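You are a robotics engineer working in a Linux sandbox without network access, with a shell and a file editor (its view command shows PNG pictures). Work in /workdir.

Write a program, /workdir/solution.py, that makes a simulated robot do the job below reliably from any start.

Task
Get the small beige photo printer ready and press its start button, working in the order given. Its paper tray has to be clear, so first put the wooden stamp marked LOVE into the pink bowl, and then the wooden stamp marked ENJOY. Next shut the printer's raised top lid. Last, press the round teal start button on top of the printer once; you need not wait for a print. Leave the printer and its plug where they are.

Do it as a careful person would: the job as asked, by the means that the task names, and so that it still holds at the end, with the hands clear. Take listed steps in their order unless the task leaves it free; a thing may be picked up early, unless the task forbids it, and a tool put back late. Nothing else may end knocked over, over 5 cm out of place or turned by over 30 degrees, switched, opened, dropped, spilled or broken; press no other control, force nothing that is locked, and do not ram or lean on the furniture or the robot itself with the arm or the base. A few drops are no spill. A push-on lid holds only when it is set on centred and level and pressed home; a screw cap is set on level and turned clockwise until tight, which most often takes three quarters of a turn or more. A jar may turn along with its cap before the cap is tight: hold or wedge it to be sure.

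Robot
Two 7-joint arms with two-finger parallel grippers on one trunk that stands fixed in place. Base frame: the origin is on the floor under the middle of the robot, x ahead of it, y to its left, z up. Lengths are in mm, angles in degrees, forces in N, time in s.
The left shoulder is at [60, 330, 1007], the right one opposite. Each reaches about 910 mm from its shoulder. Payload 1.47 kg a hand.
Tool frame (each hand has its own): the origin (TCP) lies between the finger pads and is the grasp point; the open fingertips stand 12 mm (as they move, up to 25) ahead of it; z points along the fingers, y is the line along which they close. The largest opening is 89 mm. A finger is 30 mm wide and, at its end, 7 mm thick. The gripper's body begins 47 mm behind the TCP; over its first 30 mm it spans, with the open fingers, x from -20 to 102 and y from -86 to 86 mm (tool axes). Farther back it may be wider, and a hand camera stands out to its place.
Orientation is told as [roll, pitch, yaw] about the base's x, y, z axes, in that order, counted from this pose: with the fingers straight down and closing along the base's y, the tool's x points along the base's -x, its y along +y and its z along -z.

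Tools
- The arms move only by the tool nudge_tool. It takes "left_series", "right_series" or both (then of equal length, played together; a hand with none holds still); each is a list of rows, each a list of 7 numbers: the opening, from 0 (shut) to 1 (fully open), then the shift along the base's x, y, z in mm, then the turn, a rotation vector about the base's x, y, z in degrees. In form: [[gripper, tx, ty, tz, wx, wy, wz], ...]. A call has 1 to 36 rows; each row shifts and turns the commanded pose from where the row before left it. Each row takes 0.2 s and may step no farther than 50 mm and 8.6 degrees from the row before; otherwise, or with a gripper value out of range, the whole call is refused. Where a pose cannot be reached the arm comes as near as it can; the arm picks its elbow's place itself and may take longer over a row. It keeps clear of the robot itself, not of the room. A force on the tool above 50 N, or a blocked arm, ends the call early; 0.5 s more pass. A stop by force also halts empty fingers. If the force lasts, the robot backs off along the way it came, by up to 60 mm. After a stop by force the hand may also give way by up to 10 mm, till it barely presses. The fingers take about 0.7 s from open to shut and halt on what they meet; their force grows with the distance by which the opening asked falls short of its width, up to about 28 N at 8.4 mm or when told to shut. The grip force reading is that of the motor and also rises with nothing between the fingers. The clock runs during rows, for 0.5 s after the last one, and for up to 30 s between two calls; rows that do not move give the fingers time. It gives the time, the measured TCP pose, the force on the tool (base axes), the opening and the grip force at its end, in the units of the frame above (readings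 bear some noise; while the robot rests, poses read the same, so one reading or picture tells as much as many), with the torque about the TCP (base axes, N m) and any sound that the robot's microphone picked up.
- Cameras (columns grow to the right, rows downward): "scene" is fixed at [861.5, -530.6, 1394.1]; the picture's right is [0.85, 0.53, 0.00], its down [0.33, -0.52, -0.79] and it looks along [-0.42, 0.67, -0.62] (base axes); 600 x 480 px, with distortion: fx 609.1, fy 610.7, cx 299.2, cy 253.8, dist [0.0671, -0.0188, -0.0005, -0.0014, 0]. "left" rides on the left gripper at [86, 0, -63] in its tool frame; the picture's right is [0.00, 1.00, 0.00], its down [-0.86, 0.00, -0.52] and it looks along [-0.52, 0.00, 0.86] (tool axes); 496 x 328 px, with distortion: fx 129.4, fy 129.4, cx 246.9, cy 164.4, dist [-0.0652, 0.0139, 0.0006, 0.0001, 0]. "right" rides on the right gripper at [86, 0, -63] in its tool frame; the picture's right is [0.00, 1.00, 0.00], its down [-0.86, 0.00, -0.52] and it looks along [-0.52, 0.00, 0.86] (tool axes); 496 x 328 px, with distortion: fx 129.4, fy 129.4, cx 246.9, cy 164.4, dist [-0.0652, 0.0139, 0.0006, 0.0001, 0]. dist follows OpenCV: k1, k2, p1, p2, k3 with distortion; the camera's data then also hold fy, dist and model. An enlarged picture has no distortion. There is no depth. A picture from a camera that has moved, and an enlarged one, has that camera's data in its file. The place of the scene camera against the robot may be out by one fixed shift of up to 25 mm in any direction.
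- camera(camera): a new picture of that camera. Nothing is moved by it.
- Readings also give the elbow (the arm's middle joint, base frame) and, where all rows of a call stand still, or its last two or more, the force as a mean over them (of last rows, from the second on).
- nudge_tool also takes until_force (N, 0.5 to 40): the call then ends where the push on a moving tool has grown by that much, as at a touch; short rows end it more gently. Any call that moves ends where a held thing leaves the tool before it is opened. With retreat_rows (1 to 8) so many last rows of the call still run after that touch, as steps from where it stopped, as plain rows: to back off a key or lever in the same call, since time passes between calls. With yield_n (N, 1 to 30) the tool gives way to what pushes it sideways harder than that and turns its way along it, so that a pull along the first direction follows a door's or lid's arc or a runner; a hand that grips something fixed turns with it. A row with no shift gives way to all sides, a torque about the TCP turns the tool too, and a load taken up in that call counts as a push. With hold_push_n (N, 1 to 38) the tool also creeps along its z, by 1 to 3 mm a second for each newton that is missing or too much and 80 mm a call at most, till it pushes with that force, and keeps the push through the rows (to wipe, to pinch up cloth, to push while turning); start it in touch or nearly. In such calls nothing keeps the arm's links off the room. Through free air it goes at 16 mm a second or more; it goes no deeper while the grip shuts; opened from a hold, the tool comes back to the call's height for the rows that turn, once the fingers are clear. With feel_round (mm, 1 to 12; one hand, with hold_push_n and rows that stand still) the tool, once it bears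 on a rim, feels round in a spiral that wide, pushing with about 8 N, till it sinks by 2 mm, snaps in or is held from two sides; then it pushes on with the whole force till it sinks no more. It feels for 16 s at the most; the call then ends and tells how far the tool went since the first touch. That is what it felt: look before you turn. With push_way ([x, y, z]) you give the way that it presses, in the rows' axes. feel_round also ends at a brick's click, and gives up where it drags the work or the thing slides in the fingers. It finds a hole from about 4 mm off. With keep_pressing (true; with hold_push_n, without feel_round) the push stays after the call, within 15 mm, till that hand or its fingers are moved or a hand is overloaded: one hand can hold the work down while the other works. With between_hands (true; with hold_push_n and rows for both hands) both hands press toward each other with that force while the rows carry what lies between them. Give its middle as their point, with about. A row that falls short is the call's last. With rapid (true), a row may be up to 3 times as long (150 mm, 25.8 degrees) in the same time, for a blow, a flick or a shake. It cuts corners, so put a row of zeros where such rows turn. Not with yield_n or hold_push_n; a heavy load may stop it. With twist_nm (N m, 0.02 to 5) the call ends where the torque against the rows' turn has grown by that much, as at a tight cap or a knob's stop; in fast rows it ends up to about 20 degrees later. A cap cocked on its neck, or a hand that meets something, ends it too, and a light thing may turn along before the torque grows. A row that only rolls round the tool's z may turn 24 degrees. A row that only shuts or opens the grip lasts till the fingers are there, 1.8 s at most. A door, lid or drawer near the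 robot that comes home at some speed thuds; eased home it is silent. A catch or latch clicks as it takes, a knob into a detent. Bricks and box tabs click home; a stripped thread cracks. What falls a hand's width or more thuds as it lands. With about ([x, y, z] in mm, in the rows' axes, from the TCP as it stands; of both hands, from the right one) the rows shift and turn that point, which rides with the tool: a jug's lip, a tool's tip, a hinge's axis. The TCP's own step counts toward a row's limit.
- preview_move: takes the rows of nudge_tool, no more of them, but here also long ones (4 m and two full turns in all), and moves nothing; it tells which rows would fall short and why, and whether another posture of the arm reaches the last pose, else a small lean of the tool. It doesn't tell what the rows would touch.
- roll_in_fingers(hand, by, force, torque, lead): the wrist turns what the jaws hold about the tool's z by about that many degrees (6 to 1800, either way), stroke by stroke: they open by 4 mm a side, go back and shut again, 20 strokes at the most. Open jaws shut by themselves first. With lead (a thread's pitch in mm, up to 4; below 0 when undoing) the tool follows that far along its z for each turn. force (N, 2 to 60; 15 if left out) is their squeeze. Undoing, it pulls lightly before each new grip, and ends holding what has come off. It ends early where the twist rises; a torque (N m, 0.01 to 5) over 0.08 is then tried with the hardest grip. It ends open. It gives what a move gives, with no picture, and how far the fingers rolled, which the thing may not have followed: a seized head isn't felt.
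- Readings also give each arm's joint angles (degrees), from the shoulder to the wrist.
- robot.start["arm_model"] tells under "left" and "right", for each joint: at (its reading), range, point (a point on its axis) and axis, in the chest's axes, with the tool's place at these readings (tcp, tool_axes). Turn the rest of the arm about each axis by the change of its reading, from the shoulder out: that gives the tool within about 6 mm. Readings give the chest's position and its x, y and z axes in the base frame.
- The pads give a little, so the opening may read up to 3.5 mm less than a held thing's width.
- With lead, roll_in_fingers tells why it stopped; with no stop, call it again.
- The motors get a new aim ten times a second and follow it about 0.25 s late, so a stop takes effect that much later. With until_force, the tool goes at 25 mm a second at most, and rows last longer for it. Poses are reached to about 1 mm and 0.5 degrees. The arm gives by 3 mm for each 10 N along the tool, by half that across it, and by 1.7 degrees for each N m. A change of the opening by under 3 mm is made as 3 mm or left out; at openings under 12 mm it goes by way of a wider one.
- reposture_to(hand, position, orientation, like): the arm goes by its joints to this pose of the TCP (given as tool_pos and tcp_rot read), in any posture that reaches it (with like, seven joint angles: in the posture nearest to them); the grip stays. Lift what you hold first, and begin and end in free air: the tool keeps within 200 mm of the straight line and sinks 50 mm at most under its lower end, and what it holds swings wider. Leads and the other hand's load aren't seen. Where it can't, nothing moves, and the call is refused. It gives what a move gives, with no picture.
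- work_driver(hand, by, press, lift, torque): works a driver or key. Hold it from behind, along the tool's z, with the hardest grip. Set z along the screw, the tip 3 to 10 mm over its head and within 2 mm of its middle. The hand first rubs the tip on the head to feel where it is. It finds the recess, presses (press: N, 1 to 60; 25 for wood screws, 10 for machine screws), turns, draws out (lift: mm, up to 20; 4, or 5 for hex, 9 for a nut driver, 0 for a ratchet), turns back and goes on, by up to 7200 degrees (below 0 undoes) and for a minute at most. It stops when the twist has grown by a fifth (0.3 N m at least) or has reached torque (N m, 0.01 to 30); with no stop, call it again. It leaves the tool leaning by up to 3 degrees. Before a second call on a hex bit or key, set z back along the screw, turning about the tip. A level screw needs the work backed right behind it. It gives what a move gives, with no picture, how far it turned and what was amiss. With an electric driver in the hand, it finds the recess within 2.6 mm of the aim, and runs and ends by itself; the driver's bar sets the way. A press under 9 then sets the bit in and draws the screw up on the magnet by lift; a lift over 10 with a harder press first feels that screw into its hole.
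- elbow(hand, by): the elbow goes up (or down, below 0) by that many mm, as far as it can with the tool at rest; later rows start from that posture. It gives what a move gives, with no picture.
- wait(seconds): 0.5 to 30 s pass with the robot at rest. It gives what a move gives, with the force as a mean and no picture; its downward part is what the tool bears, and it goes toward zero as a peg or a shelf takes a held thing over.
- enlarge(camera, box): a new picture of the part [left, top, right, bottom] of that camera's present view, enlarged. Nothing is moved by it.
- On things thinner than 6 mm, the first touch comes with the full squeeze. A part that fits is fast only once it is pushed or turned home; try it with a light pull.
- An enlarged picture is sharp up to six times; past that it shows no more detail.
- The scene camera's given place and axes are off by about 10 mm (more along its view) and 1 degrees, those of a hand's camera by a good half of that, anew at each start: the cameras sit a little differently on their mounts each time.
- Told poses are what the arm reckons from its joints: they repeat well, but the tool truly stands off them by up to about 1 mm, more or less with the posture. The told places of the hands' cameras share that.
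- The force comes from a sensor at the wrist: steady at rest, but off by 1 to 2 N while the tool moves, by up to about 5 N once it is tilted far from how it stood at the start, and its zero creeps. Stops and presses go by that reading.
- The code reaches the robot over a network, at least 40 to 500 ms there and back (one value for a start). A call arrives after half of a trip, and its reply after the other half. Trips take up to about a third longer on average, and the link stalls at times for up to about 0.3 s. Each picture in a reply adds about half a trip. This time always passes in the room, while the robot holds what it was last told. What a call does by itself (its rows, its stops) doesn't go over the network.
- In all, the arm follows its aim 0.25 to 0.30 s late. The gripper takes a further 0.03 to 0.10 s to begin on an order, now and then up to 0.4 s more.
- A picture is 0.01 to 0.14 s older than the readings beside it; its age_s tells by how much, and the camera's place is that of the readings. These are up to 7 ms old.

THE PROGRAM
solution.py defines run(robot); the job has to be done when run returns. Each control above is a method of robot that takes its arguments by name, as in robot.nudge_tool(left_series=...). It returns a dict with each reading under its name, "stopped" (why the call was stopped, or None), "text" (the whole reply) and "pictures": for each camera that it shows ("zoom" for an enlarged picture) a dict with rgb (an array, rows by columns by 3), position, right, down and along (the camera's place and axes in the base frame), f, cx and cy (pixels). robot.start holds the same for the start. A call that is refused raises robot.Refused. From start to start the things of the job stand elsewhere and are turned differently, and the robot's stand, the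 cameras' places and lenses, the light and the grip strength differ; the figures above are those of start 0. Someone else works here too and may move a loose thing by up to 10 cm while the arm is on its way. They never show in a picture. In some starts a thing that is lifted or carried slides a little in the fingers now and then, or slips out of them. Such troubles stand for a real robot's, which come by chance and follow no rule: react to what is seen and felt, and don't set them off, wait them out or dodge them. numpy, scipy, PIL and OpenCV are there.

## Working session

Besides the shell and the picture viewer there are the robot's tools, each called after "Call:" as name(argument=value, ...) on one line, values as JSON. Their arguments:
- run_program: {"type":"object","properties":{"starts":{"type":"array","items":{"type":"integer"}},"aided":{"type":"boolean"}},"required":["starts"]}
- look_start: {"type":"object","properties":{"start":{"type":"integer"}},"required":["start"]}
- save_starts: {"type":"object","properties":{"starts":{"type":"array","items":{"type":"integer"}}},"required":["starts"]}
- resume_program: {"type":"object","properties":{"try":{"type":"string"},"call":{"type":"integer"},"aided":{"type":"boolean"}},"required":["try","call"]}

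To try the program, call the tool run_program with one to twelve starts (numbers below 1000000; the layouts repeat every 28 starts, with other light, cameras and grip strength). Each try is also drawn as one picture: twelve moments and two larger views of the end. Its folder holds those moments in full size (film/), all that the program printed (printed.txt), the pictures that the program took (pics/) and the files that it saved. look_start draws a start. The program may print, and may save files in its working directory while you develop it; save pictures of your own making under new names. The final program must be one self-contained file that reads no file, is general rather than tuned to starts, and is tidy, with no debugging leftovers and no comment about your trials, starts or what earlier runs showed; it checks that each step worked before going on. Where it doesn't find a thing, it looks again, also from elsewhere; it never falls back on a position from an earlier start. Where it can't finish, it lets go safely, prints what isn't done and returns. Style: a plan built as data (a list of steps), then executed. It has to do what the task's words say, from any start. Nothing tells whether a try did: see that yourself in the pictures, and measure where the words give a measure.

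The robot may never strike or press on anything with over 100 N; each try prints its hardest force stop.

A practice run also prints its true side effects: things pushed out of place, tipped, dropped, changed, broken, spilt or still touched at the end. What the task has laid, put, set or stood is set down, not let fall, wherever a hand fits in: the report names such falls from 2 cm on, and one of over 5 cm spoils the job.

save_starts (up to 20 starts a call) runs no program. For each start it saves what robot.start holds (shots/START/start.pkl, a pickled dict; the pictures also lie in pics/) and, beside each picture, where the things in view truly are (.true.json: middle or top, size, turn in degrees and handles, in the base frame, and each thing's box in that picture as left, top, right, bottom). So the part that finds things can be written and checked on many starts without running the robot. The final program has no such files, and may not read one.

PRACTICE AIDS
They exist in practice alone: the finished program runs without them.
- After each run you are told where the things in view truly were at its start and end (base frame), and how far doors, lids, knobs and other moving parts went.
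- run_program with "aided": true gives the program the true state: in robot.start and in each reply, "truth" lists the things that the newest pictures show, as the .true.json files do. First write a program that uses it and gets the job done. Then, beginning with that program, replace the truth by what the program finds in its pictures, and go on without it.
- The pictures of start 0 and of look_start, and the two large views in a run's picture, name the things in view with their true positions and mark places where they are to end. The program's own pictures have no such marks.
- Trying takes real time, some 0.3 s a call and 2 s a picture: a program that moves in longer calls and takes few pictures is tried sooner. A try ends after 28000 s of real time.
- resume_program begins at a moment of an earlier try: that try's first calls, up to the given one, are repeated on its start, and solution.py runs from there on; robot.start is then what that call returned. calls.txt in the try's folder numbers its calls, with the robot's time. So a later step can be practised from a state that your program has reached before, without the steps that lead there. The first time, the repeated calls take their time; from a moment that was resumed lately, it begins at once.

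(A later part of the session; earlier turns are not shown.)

```bash
cd /workdir; cat > summ.py <<'E'
import pickle,json,numpy as np
from PIL import Image
ims=[]
for s in range(28):
    d=pickle.load(open(f'shots/{s}/start.pkl','rb'))
    T={}
    for c in ['left','right','scene']:
        for t in json.load(open(f'shots/{s}/pics/000_{c}.true.json'))['things']: T[t['name']]=t
    print('---',s,'L',d['left_tool_pos'],d['left_tcp_rot'],'R',d['right_tool_pos'],d['right_tcp_rot'],'chest',d['chest position'],'scene',d['pictures']['scene']['position'], d['pictures']['scene']['f'],d['pictures']['right']['f'])
    for n,t in T.items():
        print('   ',n,{k:v for k,v in t.items() if k not in('name','box','moves','shut_open','tilt')})
    ims.append(d['pictures']['scene']['rgb'])
for k in range(0,28,6):
    sub=ims[k:k+6]
    while len(sub)<6: sub.append(np.zeros_like(ims[0]))
    Image.fromarray(np.vstack([np.hstack(sub[:3]),np.hstack(sub[3:])])).save(f'/tmp/sc{k}.png')
E
python3 summ.py; python3 -c "import cv2,scipy,numpy;print(cv2.__version__,scipy.__version__,numpy.__version__)"; python3 -c "import torch"; python3 -c "import sklearn"; python3 -c "import matplotlib"; which gcc g++ cc; free -g
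```

```text
--- 0 L [368.5, 131.7, 1081.4] [0.1, 0.0, 0.0] R [342.7, -188.9, 1126.7] [0.0, 0.1, 0.0] chest [0.2, 0.3, 1007.1] scene [ 861.5 -530.6 1394.1] 609.1 129.4
    love stamp {'centre': [640.0, -80.0, 799.0], 'size': [58.0, 34.0, 28.0], 'yaw': -90.0, 'foot_top_z': [785.0, 813.0]}
    pink bead bowl {'centre': [516.0, 95.0, 780.0], 'size': [108.0, 105.0, 41.0], 'yaw': -46.0, 'foot_top_z': [760.0, 801.0]}
    enjoy stamp {'centre': [695.0, -80.0, 799.0], 'size': [58.0, 34.0, 28.0], 'yaw': -90.0, 'foot_top_z': [785.0, 813.0]}
    printer lid {'centre': [839.0, -80.0, 859.0], 'handles': [[821.0, -80.0, 888.0]], 'axis': [0.0, 1.0, 0.0], 'pivot': [866.0, -80.0, 831.0], 'now': 44.7}
    print key {'centre': [776.0, -142.0, 831.0], 'handles': [[776.0, -142.0, 834.0]], 'axis': [0.0, 0.0, -1.0], 'now': -0.0}
--- 1 L [385.1, 74.6, 1111.5] [0.0, -0.1, 0.1] R [450.8, -293.8, 1030.3] [0.0, 0.0, -0.1] chest [0.0, 0.1, 1006.9] scene [ 900.3  468.9 1483.2] 554.8 129.4
    love stamp {'centre': [640.0, -130.0, 799.0], 'size': [58.0, 34.0, 28.0], 'yaw': -90.0, 'foot_top_z': [785.0, 813.0]}
    pink bead bowl {'centre': [681.0, 249.0, 780.0], 'size': [108.0, 105.0, 41.0], 'yaw': 89.0, 'foot_top_z': [760.0, 801.0]}
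    enjoy stamp {'centre': [695.0, -130.0, 799.0], 'size': [58.0, 34.0, 28.0], 'yaw': -90.0, 'foot_top_z': [785.0, 813.0]}
    printer lid {'centre': [839.0, -130.0, 859.0], 'handles': [[821.0, -130.0, 888.0]], 'axis': [0.0, 1.0, 0.0], 'pivot': [866.0, -130.0, 831.0], 'now': 44.7}
    print key {'centre': [776.0, -192.0, 831.0], 'handles': [[776.0, -192.0, 834.0]], 'axis': [0.0, 0.0, -1.0], 'now': -0.0}
    blank chipboard tag {'centre': [788.0, -340.0, 764.0], 'size': [70.0, 110.0, 2.0], 'yaw': -87.0, 'foot_top_z': [763.0, 764.0]}
    photo printer {'centre': [748.0, -130.0, 794.0], 'size': [184.0, 267.0, 69.0], 'yaw': -90.0, 'foot_top_z': [760.0, 829.0]}
--- 2 L [424.6, 183.2, 1078.1] [0.0, 0.1, -0.1] R [360.9, -152.0, 1086.0] [0.0, 0.0, 0.0] chest [0.1, 0.0, 1006.9] scene [ 884.7 -341.9 1528.9] 542.0 129.4
    love stamp {'centre': [640.0, -80.0, 799.0], 'size': [58.0, 34.0, 28.0], 'yaw': -90.0, 'foot_top_z': [785.0, 813.0]}
    pink bead bowl {'centre': [653.0, 173.0, 780.0], 'size': [108.0, 105.0, 41.0], 'yaw': 118.0, 'foot_top_z': [760.0, 801.0]}
    enjoy stamp {'centre': [695.0, -80.0, 799.0], 'size': [58.0, 34.0, 28.0], 'yaw': -90.0, 'foot_top_z': [785.0, 813.0]}
    printer lid {'centre': [839.0, -80.0, 859.0], 'handles': [[821.0, -80.0, 888.0]], 'axis': [0.0, 1.0, 0.0], 'pivot': [866.0, -80.0, 831.0], 'now': 44.7}
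    print key {'centre': [776.0, -142.0, 831.0], 'handles': [[776.0, -142.0, 834.0]], 'axis': [0.0, 0.0, -1.0], 'now': -0.0}
--- 3 L [360.4, 153.2, 1109.2] [0.1, 0.0, 0.0] R [369.9, -127.9, 1093.1] [0.3, 0.1, -0.2] chest [0.1, -0.2, 1006.9] scene [ 894.7 -286.1 1537.6] 497.3 129.4
    love stamp {'centre': [640.0, -30.0, 799.0], 'size': [58.0, 34.0, 28.0], 'yaw': -90.0, 'foot_top_z': [785.0, 813.0]}
    pink bead bowl {'centre': [588.0, 331.0, 780.0], 'size': [108.0, 105.0, 41.0], 'yaw': 77.0, 'foot_top_z': [760.0, 801.0]}
    enjoy stamp {'centre': [695.0, -30.0, 799.0], 'size': [58.0, 34.0, 28.0], 'yaw': -90.0, 'foot_top_z': [785.0, 813.0]}
    printer lid {'centre': [839.0, -30.0, 859.0], 'handles': [[821.0, -30.0, 888.0]], 'axis': [0.0, 1.0, 0.0], 'pivot': [866.0, -30.0, 831.0], 'now': 44.7}
    print key {'centre': [776.0, -92.0, 831.0], 'handles': [[776.0, -92.0, 834.0]], 'axis': [0.0, 0.0, -1.0], 'now': -0.0}
--- 4 L [376.3, 110.4, 1100.3] [0.2, 0.0, 0.1] R [411.9, -211.3, 1032.4] [0.0, 0.0, -0.1] chest [-0.1, -0.0, 1007.1] scene [1065.8 -160.3 1491.2] 522.3 129.4
    love stamp {'centre': [640.0, -130.0, 799.0], 'size': [58.0, 34.0, 28.0], 'yaw': -90.0, 'foot_top_z': [785.0, 813.0]}
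    pink bead bowl {'centre': [679.0, 155.0, 780.0], 'size': [108.0, 105.0, 41.0], 'yaw': 176.0, 'foot_top_z': [760.0, 801.0]}
    enjoy stamp {'centre': [695.0, -130.0, 799.0], 'size': [58.0, 34.0, 28.0], 'yaw': -90.0, 'foot_top_z': [785.0, 813.0]}
    printer lid {'centre': [839.0, -130.0, 859.0], 'handles': [[821.0, -130.0, 888.0]], 'axis': [0.0, 1.0, 0.0], 'pivot': [866.0, -130.0, 831.0], 'now': 44.7}
    print key {'centre': [776.0, -192.0, 831.0], 'handles': [[776.0, -192.0, 834.0]], 'axis': [0.0, 0.0, -1.0], 'now': -0.0}
--- 5 L [381.5, 88.5, 1090.7] [0.0, 0.0, 0.0] R [333.0, -207.7, 1129.9] [0.0, -0.1, 0.0] chest [0.0, -0.0, 1007.1] scene [ 859.8 -426.5 1527.7] 556.5 129.4
    love stamp {'centre': [640.0, -130.0, 799.0], 'size': [58.0, 34.0, 28.0], 'yaw': -90.0, 'foot_top_z': [785.0, 813.0]}
    pink bead bowl {'centre': [505.0, -62.0, 780.0], 'size': [108.0, 105.0, 41.0], 'yaw': 64.0, 'foot_top_z': [760.0, 801.0]}
    enjoy stamp {'centre': [695.0, -130.0, 799.0], 'size': [58.0, 34.0, 28.0], 'yaw': -90.0, 'foot_top_z': [785.0, 813.0]}
    printer lid {'centre': [839.0, -130.0, 859.0], 'handles': [[821.0, -130.0, 888.0]], 'axis': [0.0, 1.0, 0.0], 'pivot': [866.0, -130.0, 831.0], 'now': 44.7}
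    print key {'centre': [776.0, -192.0, 831.0], 'handles': [[776.0, -192.0, 834.0]], 'axis': [0.0, 0.0, -1.0], 'now': -0.0}
--- 6 L [354.2, 166.5, 1107.7] [0.0, 0.0, 0.0] R [433.5, -161.3, 1019.8] [0.0, 0.0, -0.1] chest [-0.1, 0.0, 1007.0] scene [ 651.6 -532.5 1353.3] 561.5 129.4
    love stamp {'centre': [590.0, -80.0, 799.0], 'size': [58.0, 34.0, 28.0], 'yaw': -90.0, 'foot_top_z': [785.0, 813.0]}
    pink bead bowl {'centre': [573.0, 337.0, 780.0], 'size': [108.0, 105.0, 41.0], 'yaw': 72.0, 'foot_top_z': [760.0, 801.0]}
    enjoy stamp {'centre': [645.0, -80.0, 799.0], 'size': [58.0, 34.0, 28.0], 'yaw': -90.0, 'foot_top_z': [785.0, 813.0]}
    printer lid {'centre': [789.0, -80.0, 859.0], 'handles': [[771.0, -80.0, 888.0]], 'axis': [0.0, 1.0, 0.0], 'pivot': [816.0, -80.0, 831.0], 'now': 44.7}
    print key {'centre': [726.0, -142.0, 831.0], 'handles': [[726.0, -142.0, 834.0]], 'axis': [0.0, 0.0, -1.0], 'now': -0.0}
    photo printer {'centre': [698.0, -80.0, 794.0], 'size': [184.0, 267.0, 69.0], 'yaw': -90.0, 'foot_top_z': [760.0, 829.0]}
    ink ribbon cassette {'centre': [779.0, -80.0, 814.0], 'size': [112.0, 62.0, 26.0], 'yaw': -90.0, 'foot_top_z': [801.0, 827.0]}
    blank chipboard tag {'centre': [738.0, -290.0, 764.0], 'size': [70.0, 110.0, 2.0], 'yaw': -87.0, 'foot_top_z': [763.0, 764.0]}
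--- 7 L [454.1, 195.4, 1067.6] [0.0, 0.0, -0.1] R [420.4, -194.4, 1066.6] [0.0, -0.1, -0.1] chest [0.0, 0.1, 1007.1] scene [1025.   195.3 1582.4] 641.4 129.4
    love stamp {'centre': [640.0, -30.0, 799.0], 'size': [58.0, 34.0, 28.0], 'yaw': -90.0, 'foot_top_z': [785.0, 813.0]}
    pink bead bowl {'centre': [550.0, 329.0, 780.0], 'size': [108.0, 105.0, 41.0], 'yaw': 136.0, 'foot_top_z': [760.0, 801.0]}
    enjoy stamp {'centre': [695.0, -30.0, 799.0], 'size': [58.0, 34.0, 28.0], 'yaw': -90.0, 'foot_top_z': [785.0, 813.0]}
    printer lid {'centre': [839.0, -30.0, 859.0], 'handles': [[821.0, -30.0, 888.0]], 'axis': [0.0, 1.0, 0.0], 'pivot': [866.0, -30.0, 831.0], 'now': 44.7}
    print key {'centre': [776.0, -92.0, 831.0], 'handles': [[776.0, -92.0, 834.0]], 'axis': [0.0, 0.0, -1.0], 'now': -0.0}
--- 8 L [447.6, 118.2, 1055.4] [0.0, 0.0, 0.0] R [465.6, -286.3, 1027.5] [-0.1, 0.0, 0.0] chest [-0.1, 0.0, 1007.0] scene [ 717.2  417.4 1571.5] 560.0 129.4
    love stamp {'centre': [640.0, -80.0, 799.0], 'size': [58.0, 34.0, 28.0], 'yaw': -90.0, 'foot_top_z': [785.0, 813.0]}
    pink bead bowl {'centre': [596.0, 185.0, 780.0], 'size': [108.0, 105.0, 41.0], 'yaw': 113.0, 'foot_top_z': [760.0, 801.0]}
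    enjoy stamp {'centre': [695.0, -80.0, 799.0], 'size': [58.0, 34.0, 28.0], 'yaw': -90.0, 'foot_top_z': [785.0, 813.0]}
    printer lid {'centre': [839.0, -80.0, 859.0], 'handles': [[821.0, -80.0, 888.0]], 'axis': [0.0, 1.0, 0.0], 'pivot': [866.0, -80.0, 831.0], 'now': 44.7}
    print key {'centre': [776.0, -142.0, 831.0], 'handles': [[776.0, -142.0, 834.0]], 'axis': [0.0, 0.0, -1.0], 'now': -0.0}
    blank chipboard tag {'centre': [792.0, -385.0, 764.0], 'size': [70.0, 110.0, 2.0], 'yaw': -92.0, 'foot_top_z': [763.0, 764.0]}
--- 9 L [387.1, 60.3, 1055.2] [0.0, 0.0, 0.0] R [412.1, -209.7, 1027.2] [0.0, 0.0, 0.1] chest [-0.1, -0.0, 1007.1] scene [ 801.   419.5 1450.5] 586.0 129.4
    love stamp {'centre': [590.0, -130.0, 799.0], 'size': [58.0, 34.0, 28.0], 'yaw': -90.0, 'foot_top_z': [785.0, 813.0]}
    pink bead bowl {'centre': [529.0, 57.0, 780.0], 'size': [108.0, 105.0, 41.0], 'yaw': 124.0, 'foot_top_z': [760.0, 801.0]}
    enjoy stamp {'centre': [645.0, -130.0, 799.0], 'size': [58.0, 34.0, 28.0], 'yaw': -90.0, 'foot_top_z': [785.0, 813.0]}
    printer lid {'centre': [789.0, -130.0, 859.0], 'handles': [[771.0, -130.0, 888.0]], 'axis': [0.0, 1.0, 0.0], 'pivot': [816.0, -130.0, 831.0], 'now': 44.7}
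    print key {'centre': [726.0, -192.0, 831.0], 'handles': [[726.0, -192.0, 834.0]], 'axis': [0.0, 0.0, -1.0], 'now': -0.0}
    photo printer {'centre': [698.0, -130.0, 794.0], 'size': [184.0, 267.0, 69.0], 'yaw': -90.0, 'foot_top_z': [760.0, 829.0]}
    ink ribbon cassette {'centre': [779.0, -130.0, 814.0], 'size': [112.0, 62.0, 26.0], 'yaw': -90.0, 'foot_top_z': [801.0, 827.0]}
    blank chipboard tag {'centre': [738.0, -340.0, 764.0], 'size': [70.0, 110.0, 2.0], 'yaw': -87.0, 'foot_top_z': [763.0, 764.0]}
--- 10 L [365.9, 139.6, 1083.3] [0.0, 0.0, 0.0] R [388.8, -251.1, 1055.2] [0.0, 0.0, -0.1] chest [-0.0, 0.2, 1007.1] scene [ 683.8 -554.1 1489. ] 633.0 129.4
    love stamp {'centre': [640.0, -80.0, 799.0], 'size': [58.0, 34.0, 28.0], 'yaw': -90.0, 'foot_top_z': [785.0, 813.0]}
    pink bead bowl {'centre': [538.0, 126.0, 780.0], 'size': [108.0, 105.0, 41.0], 'yaw': 27.0, 'foot_top_z': [760.0, 801.0]}
    enjoy stamp {'centre': [695.0, -80.0, 799.0], 'size': [58.0, 34.0, 28.0], 'yaw': -90.0, 'foot_top_z': [785.0, 813.0]}
    printer lid {'centre': [839.0, -80.0, 859.0], 'handles': [[821.0, -80.0, 888.0]], 'axis': [0.0, 1.0, 0.0], 'pivot': [866.0, -80.0, 831.0], 'now': 44.7}
    print key {'centre': [776.0, -142.0, 831.0], 'handles': [[776.0, -142.0, 834.0]], 'axis': [0.0, 0.0, -1.0], 'now': -0.0}
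--- 11 L [375.1, 111.5, 1110.3] [-0.1, 0.0, 0.1] R [564.9, -321.2, 1025.6] [0.0, -0.1, 0.0] chest [-0.1, -0.1, 1007.0] scene [ 956.5  391.6 1397.5] 665.6 129.4
    love stamp {'centre': [590.0, -30.0, 799.0], 'size': [58.0, 34.0, 28.0], 'yaw': -90.0, 'foot_top_z': [785.0, 813.0]}
    pink bead bowl {'centre': [562.0, 143.0, 780.0], 'size': [108.0, 105.0, 41.0], 'yaw': 85.0, 'foot_top_z': [760.0, 801.0]}
    enjoy stamp {'centre': [645.0, -30.0, 799.0], 'size': [58.0, 34.0, 28.0], 'yaw': -90.0, 'foot_top_z': [785.0, 813.0]}
    printer lid {'centre': [789.0, -30.0, 859.0], 'handles': [[771.0, -30.0, 888.0]], 'axis': [0.0, 1.0, 0.0], 'pivot': [816.0, -30.0, 831.0], 'now': 44.7}
    print key {'centre': [726.0, -92.0, 831.0], 'handles': [[726.0, -92.0, 834.0]], 'axis': [0.0, 0.0, -1.0], 'now': -0.0}
    blank chipboard tag {'centre': [746.0, -430.0, 764.0], 'size': [70.0, 110.0, 2.0], 'yaw': -85.0, 'foot_top_z': [763.0, 764.0]}
    craft mat {'centre': [780.0, -335.0, 761.0], 'size': [300.0, 240.0, 3.0], 'yaw': -90.0, 'foot_top_z': [760.0, 763.0]}
    photo printer cord {'centre': [822.0, -156.0, 781.0], 'corners': [[871.0, -130.0, 794.0], [810.0, -123.0, 775.0], [801.0, -182.0, 771.0], [808.0, -192.0, 787.0]], 'top_z': 794.0}
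    lid {'centre': [946.0, -190.0, 856.0], 'size': [25.0, 25.0, 15.0], 'yaw': -112.0, 'foot_top_z': [848.0, 863.0]}
    photo printer {'centre': [699.0, -30.0, 794.0], 'size': [184.0, 267.0, 69.0], 'yaw': -90.0, 'foot_top_z': [760.0, 829.0]}
    ink ribbon cassette {'centre': [779.0, -30.0, 814.0], 'size': [112.0, 62.0, 26.0], 'yaw': -90.0, 'foot_top_z': [801.0, 827.0]}
    sponge {'centre': [705.0, -635.0, 776.0], 'corners': [[754.0, -613.0, 763.0], [666.0, -598.0, 763.0], [656.0, -657.0, 777.0], [744.0, -672.0, 789.0]], 'top_z': 792.0}
    pink paint bottle {'centre': [940.0, -282.0, 810.0], 'size': [34.0, 34.0, 100.0], 'yaw': -59.0, 'foot_top_z': [760.0, 860.0]}
--- 12 L [363.8, 144.9, 1115.7] [-0.1, 0.0, 0.0] R [414.2, -206.7, 1074.6] [0.0, 0.0, 0.0] chest [0.2, 0.1, 1007.1] scene [ 746.   385.5 1559.3] 586.0 129.4
    love stamp {'centre': [640.0, -80.0, 799.0], 'size': [58.0, 34.0, 28.0], 'yaw': -90.0, 'foot_top_z': [785.0, 813.0]}
    pink bead bowl {'centre': [664.0, 90.0, 780.0], 'size': [108.0, 105.0, 41.0], 'yaw': -4.0, 'foot_top_z': [760.0, 801.0]}
    enjoy stamp {'centre': [695.0, -80.0, 799.0], 'size': [58.0, 34.0, 28.0], 'yaw': -90.0, 'foot_top_z': [785.0, 813.0]}
    printer lid {'centre': [839.0, -80.0, 859.0], 'handles': [[821.0, -80.0, 888.0]], 'axis': [0.0, 1.0, 0.0], 'pivot': [866.0, -80.0, 831.0], 'now': 44.7}
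    print key {'centre': [776.0, -142.0, 831.0], 'handles': [[776.0, -142.0, 834.0]], 'axis': [0.0, 0.0, -1.0], 'now': -0.0}
--- 13 L [377.6, 101.7, 1087.1] [0.1, 0.0, -0.1] R [364.9, -140.8, 1114.4] [0.0, 0.0, 0.0] chest [-0.0, -0.0, 1006.9] scene [ 903.4  490.2 1570.6] 556.1 129.4
    love stamp {'centre': [640.0, -80.0, 799.0], 'size': [58.0, 34.0, 28.0], 'yaw': -90.0, 'foot_top_z': [785.0, 813.0]}
    pink bead bowl {'centre': [601.0, 305.0, 780.0], 'size': [108.0, 105.0, 41.0], 'yaw': 89.0, 'foot_top_z': [760.0, 801.0]}
    enjoy stamp {'centre': [695.0, -80.0, 799.0], 'size': [58.0, 34.0, 28.0], 'yaw': -90.0, 'foot_top_z': [785.0, 813.0]}
    printer lid {'centre': [839.0, -80.0, 859.0], 'handles': [[821.0, -80.0, 888.0]], 'axis': [0.0, 1.0, 0.0], 'pivot': [866.0, -80.0, 831.0], 'now': 44.7}
    print key {'centre': [776.0, -142.0, 831.0], 'handles': [[776.0, -142.0, 834.0]], 'axis': [0.0, 0.0, -1.0], 'now': -0.0}
--- 14 L [432.5, 164.3, 1021.4] [0.0, 0.0, 0.0] R [413.5, -207.8, 1026.2] [0.0, 0.0, 0.0] chest [-0.1, 0.1, 1007.0] scene [ 840.6 -487.1 1453. ] 568.1 129.4
    love stamp {'centre': [640.0, -80.0, 799.0], 'size': [58.0, 34.0, 28.0], 'yaw': -90.0, 'foot_top_z': [785.0, 813.0]}
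    pink bead bowl {'centre': [512.0, 186.0, 780.0], 'size': [108.0, 105.0, 41.0], 'yaw': -127.0, 'foot_top_z': [760.0, 801.0]}
    enjoy stamp {'centre': [695.0, -80.0, 799.0], 'size': [58.0, 34.0, 28.0], 'yaw': -90.0, 'foot_top_z': [785.0, 813.0]}
    printer lid {'centre': [839.0, -80.0, 859.0], 'handles': [[821.0, -80.0, 888.0]], 'axis': [0.0, 1.0, 0.0], 'pivot': [866.0, -80.0, 831.0], 'now': 44.7}
    print key {'centre': [776.0, -142.0, 831.0], 'handles': [[776.0, -142.0, 834.0]], 'axis': [0.0, 0.0, -1.0], 'now': -0.0}
--- 15 L [371.1, 124.9, 1073.5] [0.0, 0.0, 0.0] R [327.7, -214.3, 1128.6] [-0.1, 0.1, 0.0] chest [0.1, -0.0, 1007.1] scene [ 608.1  613.2 1529.3] 555.4 129.4
    love stamp {'centre': [640.0, -130.0, 799.0], 'size': [58.0, 34.0, 28.0], 'yaw': -90.0, 'foot_top_z': [785.0, 813.0]}
    pink bead bowl {'centre': [647.0, 220.0, 780.0], 'size': [108.0, 105.0, 41.0], 'yaw': 126.0, 'foot_top_z': [760.0, 801.0]}
    enjoy stamp {'centre': [695.0, -130.0, 799.0], 'size': [58.0, 34.0, 28.0], 'yaw': -90.0, 'foot_top_z': [785.0, 813.0]}
    printer lid {'centre': [839.0, -130.0, 859.0], 'handles': [[821.0, -130.0, 888.0]], 'axis': [0.0, 1.0, 0.0], 'pivot': [866.0, -130.0, 831.0], 'now': 44.7}
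    print key {'centre': [776.0, -192.0, 831.0], 'handles': [[776.0, -192.0, 834.0]], 'axis': [0.0, 0.0, -1.0], 'now': -0.0}
--- 16 L [382.2, 88.7, 1073.5] [0.0, -0.1, -0.1] R [420.4, -193.2, 1044.8] [0.0, -0.1, -0.1] chest [-0.0, -0.1, 1007.1] scene [1037.3  314.5 1381.8] 665.6 129.4
    love stamp {'centre': [640.0, -80.0, 799.0], 'size': [58.0, 34.0, 28.0], 'yaw': -90.0, 'foot_top_z': [785.0, 813.0]}
    pink bead bowl {'centre': [498.0, 27.0, 780.0], 'size': [108.0, 105.0, 41.0], 'yaw': 9.0, 'foot_top_z': [760.0, 801.0]}
    enjoy stamp {'centre': [695.0, -80.0, 799.0], 'size': [58.0, 34.0, 28.0], 'yaw': -90.0, 'foot_top_z': [785.0, 813.0]}
    printer lid {'centre': [839.0, -80.0, 859.0], 'handles': [[821.0, -80.0, 888.0]], 'axis': [0.0, 1.0, 0.0], 'pivot': [866.0, -80.0, 831.0], 'now': 44.7}
    print key {'centre': [776.0, -142.0, 831.0], 'handles': [[776.0, -142.0, 834.0]], 'axis': [0.0, 0.0, -1.0], 'now': -0.0}
--- 17 L [409.1, 216.2, 1076.3] [0.0, 0.0, 0.0] R [422.2, -189.3, 1062.0] [0.0, 0.0, 0.0] chest [-0.1, -0.2, 1007.0] scene [ 855.6 -410.  1462.6] 553.4 129.4
    love stamp {'centre': [640.0, -30.0, 799.0], 'size': [58.0, 34.0, 28.0], 'yaw': -90.0, 'foot_top_z': [785.0, 813.0]}
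    pink bead bowl {'centre': [601.0, 320.0, 780.0], 'size': [108.0, 105.0, 41.0], 'yaw': 82.0, 'foot_top_z': [760.0, 801.0]}
    enjoy stamp {'centre': [695.0, -30.0, 799.0], 'size': [58.0, 34.0, 28.0], 'yaw': -90.0, 'foot_top_z': [785.0, 813.0]}
    printer lid {'centre': [839.0, -30.0, 859.0], 'handles': [[821.0, -30.0, 888.0]], 'axis': [0.0, 1.0, 0.0], 'pivot': [866.0, -30.0, 831.0], 'now': 44.7}
    print key {'centre': [776.0, -92.0, 831.0], 'handles': [[776.0, -92.0, 834.0]], 'axis': [0.0, 0.0, -1.0], 'now': -0.0}
--- 18 L [380.5, 93.9, 1106.6] [0.0, -0.1, 0.0] R [345.5, -184.9, 1110.5] [0.0, 0.0, 0.0] chest [-0.2, -0.0, 1006.9] scene [ 872.7 -560.  1328. ] 665.6 129.4
    love stamp {'centre': [590.0, -80.0, 799.0], 'size': [58.0, 34.0, 28.0], 'yaw': -90.0, 'foot_top_z': [785.0, 813.0]}
    pink bead bowl {'centre': [458.0, 35.0, 780.0], 'size': [108.0, 105.0, 41.0], 'yaw': 59.0, 'foot_top_z': [760.0, 801.0]}
    enjoy stamp {'centre': [645.0, -80.0, 799.0], 'size': [58.0, 34.0, 28.0], 'yaw': -90.0, 'foot_top_z': [785.0, 813.0]}
    printer lid {'centre': [789.0, -80.0, 859.0], 'handles': [[771.0, -80.0, 888.0]], 'axis': [0.0, 1.0, 0.0], 'pivot': [816.0, -80.0, 831.0], 'now': 44.7}
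    print key {'centre': [726.0, -142.0, 831.0], 'handles': [[726.0, -142.0, 834.0]], 'axis': [0.0, 0.0, -1.0], 'now': -0.0}
--- 19 L [366.2, 138.9, 1108.2] [0.0, 0.0, -0.1] R [364.6, -143.8, 1126.4] [0.0, 0.0, 0.0] chest [0.1, -0.1, 1006.9] scene [1029.6  177.1 1484.9] 579.5 129.4
    love stamp {'centre': [590.0, -30.0, 799.0], 'size': [58.0, 34.0, 28.0], 'yaw': -90.0, 'foot_top_z': [785.0, 813.0]}
    pink bead bowl {'centre': [472.0, 211.0, 780.0], 'size': [108.0, 105.0, 41.0], 'yaw': -67.0, 'foot_top_z': [760.0, 801.0]}
    enjoy stamp {'centre': [645.0, -30.0, 799.0], 'size': [58.0, 34.0, 28.0], 'yaw': -90.0, 'foot_top_z': [785.0, 813.0]}
    printer lid {'centre': [789.0, -30.0, 859.0], 'handles': [[771.0, -30.0, 888.0]], 'axis': [0.0, 1.0, 0.0], 'pivot': [816.0, -30.0, 831.0], 'now': 44.7}
    print key {'centre': [726.0, -92.0, 831.0], 'handles': [[726.0, -92.0, 834.0]], 'axis': [0.0, 0.0, -1.0], 'now': -0.0}
--- 20 L [373.9, 116.5, 1126.4] [0.0, 0.0, 0.0] R [411.0, -213.2, 1071.2] [0.0, -0.1, -0.1] chest [0.0, 0.1, 1007.1] scene [1046.3  276.3 1528.4] 547.3 129.4
    love stamp {'centre': [590.0, -130.0, 799.0], 'size': [58.0, 34.0, 28.0], 'yaw': -90.0, 'foot_top_z': [785.0, 813.0]}
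    pink bead bowl {'centre': [594.0, 305.0, 780.0], 'size': [108.0, 105.0, 41.0], 'yaw': 163.0, 'foot_top_z': [760.0, 801.0]}
    enjoy stamp {'centre': [645.0, -130.0, 799.0], 'size': [58.0, 34.0, 28.0], 'yaw': -90.0, 'foot_top_z': [785.0, 813.0]}
    printer lid {'centre': [789.0, -130.0, 859.0], 'handles': [[771.0, -130.0, 888.0]], 'axis': [0.0, 1.0, 0.0], 'pivot': [816.0, -130.0, 831.0], 'now': 44.7}
    print key {'centre': [726.0, -192.0, 831.0], 'handles': [[726.0, -192.0, 834.0]], 'axis': [0.0, 0.0, -1.0], 'now': -0.0}
    photo printer {'centre': [698.0, -130.0, 794.0], 'size': [184.0, 267.0, 69.0], 'yaw': -90.0, 'foot_top_z': [760.0, 829.0]}
--- 21 L [450.8, 103.7, 1037.2] [0.0, 0.0, 0.0] R [387.8, -252.8, 1078.2] [0.0, -0.1, -0.1] chest [-0.1, -0.0, 1007.1] scene [ 712.2 -656.1 1399.7] 650.4 129.4
    love stamp {'centre': [640.0, -80.0, 799.0], 'size': [58.0, 34.0, 28.0], 'yaw': -90.0, 'foot_top_z': [785.0, 813.0]}
    pink bead bowl {'centre': [493.0, 75.0, 780.0], 'size': [108.0, 105.0, 41.0], 'yaw': -67.0, 'foot_top_z': [760.0, 801.0]}
    enjoy stamp {'centre': [695.0, -80.0, 799.0], 'size': [58.0, 34.0, 28.0], 'yaw': -90.0, 'foot_top_z': [785.0, 813.0]}
    printer lid {'centre': [839.0, -80.0, 859.0], 'handles': [[821.0, -80.0, 888.0]], 'axis': [0.0, 1.0, 0.0], 'pivot': [866.0, -80.0, 831.0], 'now': 44.7}
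    print key {'centre': [776.0, -142.0, 831.0], 'handles': [[776.0, -142.0, 834.0]], 'axis': [0.0, 0.0, -1.0], 'now': -0.0}
--- 22 L [454.7, 83.5, 1020.7] [0.0, 0.1, 0.0] R [446.1, -205.6, 1120.3] [0.0, 0.1, -0.1] chest [0.1, 0.1, 1007.0] scene [1010.1  156.7 1588.5] 587.0 129.4
    love stamp {'centre': [640.0, -130.0, 799.0], 'size': [58.0, 34.0, 28.0], 'yaw': -90.0, 'foot_top_z': [785.0, 813.0]}
    pink bead bowl {'centre': [549.0, 232.0, 780.0], 'size': [108.0, 105.0, 41.0], 'yaw': -10.0, 'foot_top_z': [760.0, 801.0]}
    enjoy stamp {'centre': [695.0, -130.0, 799.0], 'size': [58.0, 34.0, 28.0], 'yaw': -90.0, 'foot_top_z': [785.0, 813.0]}
    printer lid {'centre': [839.0, -130.0, 859.0], 'handles': [[821.0, -130.0, 888.0]], 'axis': [0.0, 1.0, 0.0], 'pivot': [866.0, -130.0, 831.0], 'now': 44.7}
    print key {'centre': [776.0, -192.0, 831.0], 'handles': [[776.0, -192.0, 834.0]], 'axis': [0.0, 0.0, -1.0], 'now': -0.0}
--- 23 L [410.9, 212.7, 1076.8] [0.0, 0.0, 0.0] R [432.5, -165.5, 1034.1] [0.0, 0.0, 0.0] chest [0.1, 0.1, 1006.9] scene [1085.5  -66.2 1474.9] 583.9 129.4
    love stamp {'centre': [590.0, -30.0, 799.0], 'size': [58.0, 34.0, 28.0], 'yaw': -90.0, 'foot_top_z': [785.0, 813.0]}
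    pink bead bowl {'centre': [642.0, 394.0, 780.0], 'size': [108.0, 105.0, 41.0], 'yaw': 148.0, 'foot_top_z': [760.0, 801.0]}
    enjoy stamp {'centre': [645.0, -30.0, 799.0], 'size': [58.0, 34.0, 28.0], 'yaw': -90.0, 'foot_top_z': [785.0, 813.0]}
    printer lid {'centre': [789.0, -30.0, 859.0], 'handles': [[771.0, -30.0, 888.0]], 'axis': [0.0, 1.0, 0.0], 'pivot': [816.0, -30.0, 831.0], 'now': 44.7}
    print key {'centre': [726.0, -92.0, 831.0], 'handles': [[726.0, -92.0, 834.0]], 'axis': [0.0, 0.0, -1.0], 'now': -0.0}
    blank chipboard tag {'centre': [742.0, -335.0, 764.0], 'size': [70.0, 110.0, 2.0], 'yaw': -92.0, 'foot_top_z': [763.0, 764.0]}
    photo printer {'centre': [699.0, -30.0, 794.0], 'size': [184.0, 267.0, 69.0], 'yaw': -90.0, 'foot_top_z': [760.0, 829.0]}
    ink ribbon cassette {'centre': [779.0, -30.0, 814.0], 'size': [112.0, 62.0, 26.0], 'yaw': -90.0, 'foot_top_z': [801.0, 827.0]}
--- 24 L [379.8, 94.9, 1119.3] [0.1, 0.0, -0.1] R [415.6, -203.7, 1085.1] [0.0, 0.0, -0.1] chest [0.1, 0.1, 1007.1] scene [1057.8 -218.6 1484.9] 530.8 129.4
    love stamp {'centre': [640.0, -80.0, 799.0], 'size': [58.0, 34.0, 28.0], 'yaw': -90.0, 'foot_top_z': [785.0, 813.0]}
    pink bead bowl {'centre': [620.0, 193.0, 780.0], 'size': [108.0, 105.0, 41.0], 'yaw': -133.0, 'foot_top_z': [760.0, 801.0]}
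    enjoy stamp {'centre': [695.0, -80.0, 799.0], 'size': [58.0, 34.0, 28.0], 'yaw': -90.0, 'foot_top_z': [785.0, 813.0]}
    printer lid {'centre': [839.0, -80.0, 859.0], 'handles': [[821.0, -80.0, 888.0]], 'axis': [0.0, 1.0, 0.0], 'pivot': [866.0, -80.0, 831.0], 'now': 44.7}
    print key {'centre': [776.0, -142.0, 831.0], 'handles': [[776.0, -142.0, 834.0]], 'axis': [0.0, 0.0, -1.0], 'now': -0.0}
--- 25 L [436.0, 155.8, 1063.1] [0.0, 0.0, 0.1] R [541.0, -345.2, 1033.5] [0.0, -0.1, 0.1] chest [0.0, -0.0, 1007.0] scene [ 960.6 -563.  1439.6] 629.7 129.4
    love stamp {'centre': [640.0, -130.0, 799.0], 'size': [58.0, 34.0, 28.0], 'yaw': -90.0, 'foot_top_z': [785.0, 813.0]}
    pink bead bowl {'centre': [587.0, 125.0, 780.0], 'size': [108.0, 105.0, 41.0], 'yaw': 10.0, 'foot_top_z': [760.0, 801.0]}
    enjoy stamp {'centre': [695.0, -130.0, 799.0], 'size': [58.0, 34.0, 28.0], 'yaw': -90.0, 'foot_top_z': [785.0, 813.0]}
    printer lid {'centre': [839.0, -130.0, 859.0], 'handles': [[821.0, -130.0, 888.0]], 'axis': [0.0, 1.0, 0.0], 'pivot': [866.0, -130.0, 831.0], 'now': 44.7}
    print key {'centre': [776.0, -192.0, 831.0], 'handles': [[776.0, -192.0, 834.0]], 'axis': [0.0, 0.0, -1.0], 'now': -0.0}
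    blank chipboard tag {'centre': [796.0, -530.0, 764.0], 'size': [70.0, 110.0, 2.0], 'yaw': -85.0, 'foot_top_z': [763.0, 764.0]}
    craft mat {'centre': [830.0, -435.0, 761.0], 'size': [300.0, 240.0, 3.0], 'yaw': -90.0, 'foot_top_z': [760.0, 763.0]}
    photo printer {'centre': [749.0, -130.0, 794.0], 'size': [184.0, 267.0, 69.0], 'yaw': -90.0, 'foot_top_z': [760.0, 829.0]}
    ink ribbon cassette {'centre': [829.0, -130.0, 814.0], 'size': [112.0, 62.0, 26.0], 'yaw': -90.0, 'foot_top_z': [801.0, 827.0]}
    photo printer cord {'centre': [872.0, -256.0, 781.0], 'corners': [[921.0, -230.0, 794.0], [860.0, -223.0, 775.0], [851.0, -282.0, 771.0], [858.0, -292.0, 787.0]], 'top_z': 794.0}
--- 26 L [430.2, 171.0, 1030.3] [0.0, 0.0, 0.0] R [393.5, -244.2, 1083.7] [0.1, 0.0, -0.1] chest [0.2, -0.0, 1007.0] scene [ 736.6 -502.5 1530.6] 602.4 129.4
    love stamp {'centre': [640.0, -80.0, 799.0], 'size': [58.0, 34.0, 28.0], 'yaw': -90.0, 'foot_top_z': [785.0, 813.0]}
    pink bead bowl {'centre': [502.0, 217.0, 780.0], 'size': [108.0, 105.0, 41.0], 'yaw': 174.0, 'foot_top_z': [760.0, 801.0]}
    enjoy stamp {'centre': [695.0, -80.0, 799.0], 'size': [58.0, 34.0, 28.0], 'yaw': -90.0, 'foot_top_z': [785.0, 813.0]}
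    printer lid {'centre': [839.0, -80.0, 859.0], 'handles': [[821.0, -80.0, 888.0]], 'axis': [0.0, 1.0, 0.0], 'pivot': [866.0, -80.0, 831.0], 'now': 44.7}
    print key {'centre': [776.0, -142.0, 831.0], 'handles': [[776.0, -142.0, 834.0]], 'axis': [0.0, 0.0, -1.0], 'now': -0.0}
--- 27 L [453.1, 95.0, 1050.2] [0.0, 0.0, 0.0] R [426.4, -321.7, 1053.4] [0.0, 0.0, 0.0] chest [-0.1, 0.0, 1006.9] scene [ 814.6 -670.7 1316.5] 665.6 129.4
    love stamp {'centre': [590.0, -130.0, 799.0], 'size': [58.0, 34.0, 28.0], 'yaw': -90.0, 'foot_top_z': [785.0, 813.0]}
    pink bead bowl {'centre': [473.0, -121.0, 780.0], 'size': [108.0, 105.0, 41.0], 'yaw': 138.0, 'foot_top_z': [760.0, 801.0]}
    enjoy stamp {'centre': [645.0, -130.0, 799.0], 'size': [58.0, 34.0, 28.0], 'yaw': -90.0, 'foot_top_z': [785.0, 813.0]}
    printer lid {'centre': [789.0, -130.0, 859.0], 'handles': [[771.0, -130.0, 888.0]], 'axis': [0.0, 1.0, 0.0], 'pivot': [816.0, -130.0, 831.0], 'now': 44.7}
    print key {'centre': [726.0, -192.0, 831.0], 'handles': [[726.0, -192.0, 834.0]], 'axis': [0.0, 0.0, -1.0], 'now': -0.0}
    blank chipboard tag {'centre': [742.0, -435.0, 764.0], 'size': [70.0, 110.0, 2.0], 'yaw': -92.0, 'foot_top_z': [763.0, 764.0]}
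    album cover {'centre': [802.0, 248.0, 822.0], 'handles': [[730.0, 307.0, 865.0]], 'axis': [0.0, 0.0, -1.0], 'pivot': [878.0, 180.0, 822.0], 'now': 139.3}
    photo printer {'centre': [698.0, -130.0, 794.0], 'size': [184.0, 267.0, 69.0], 'yaw': -90.0, 'foot_top_z': [760.0, 829.0]}
4.12.0 1.16.1 2.3.5
               total        used        free      shared  buff/cache   available
Mem:               3           0           3           0           0           3
Swap:              0           0           0Traceback (most recent call last):
  File "<string>", line 1, in <module>
    import torch
ModuleNotFoundError: No module named 'torch'
Traceback (most recent call last):
  File "<string>", line 1, in <module>
    import sklearn
ModuleNotFoundError: No module named 'sklearn'
Traceback (most recent call last):
  File "<string>", line 1, in <module>
    import matplotlib
ModuleNotFoundError: No module named 'matplotlib'
which: no gcc in (/usr/local/sbin:/usr/local/bin:/usr/sbin:/usr/bin:/sbin:/bin)
which: no g++ in (/usr/local/sbin:/usr/local/bin:/usr/sbin:/usr/bin:/sbin:/bin)
which: no cc in (/usr/local/sbin:/usr/local/bin:/usr/sbin:/usr/bin:/sbin:/bin)
```

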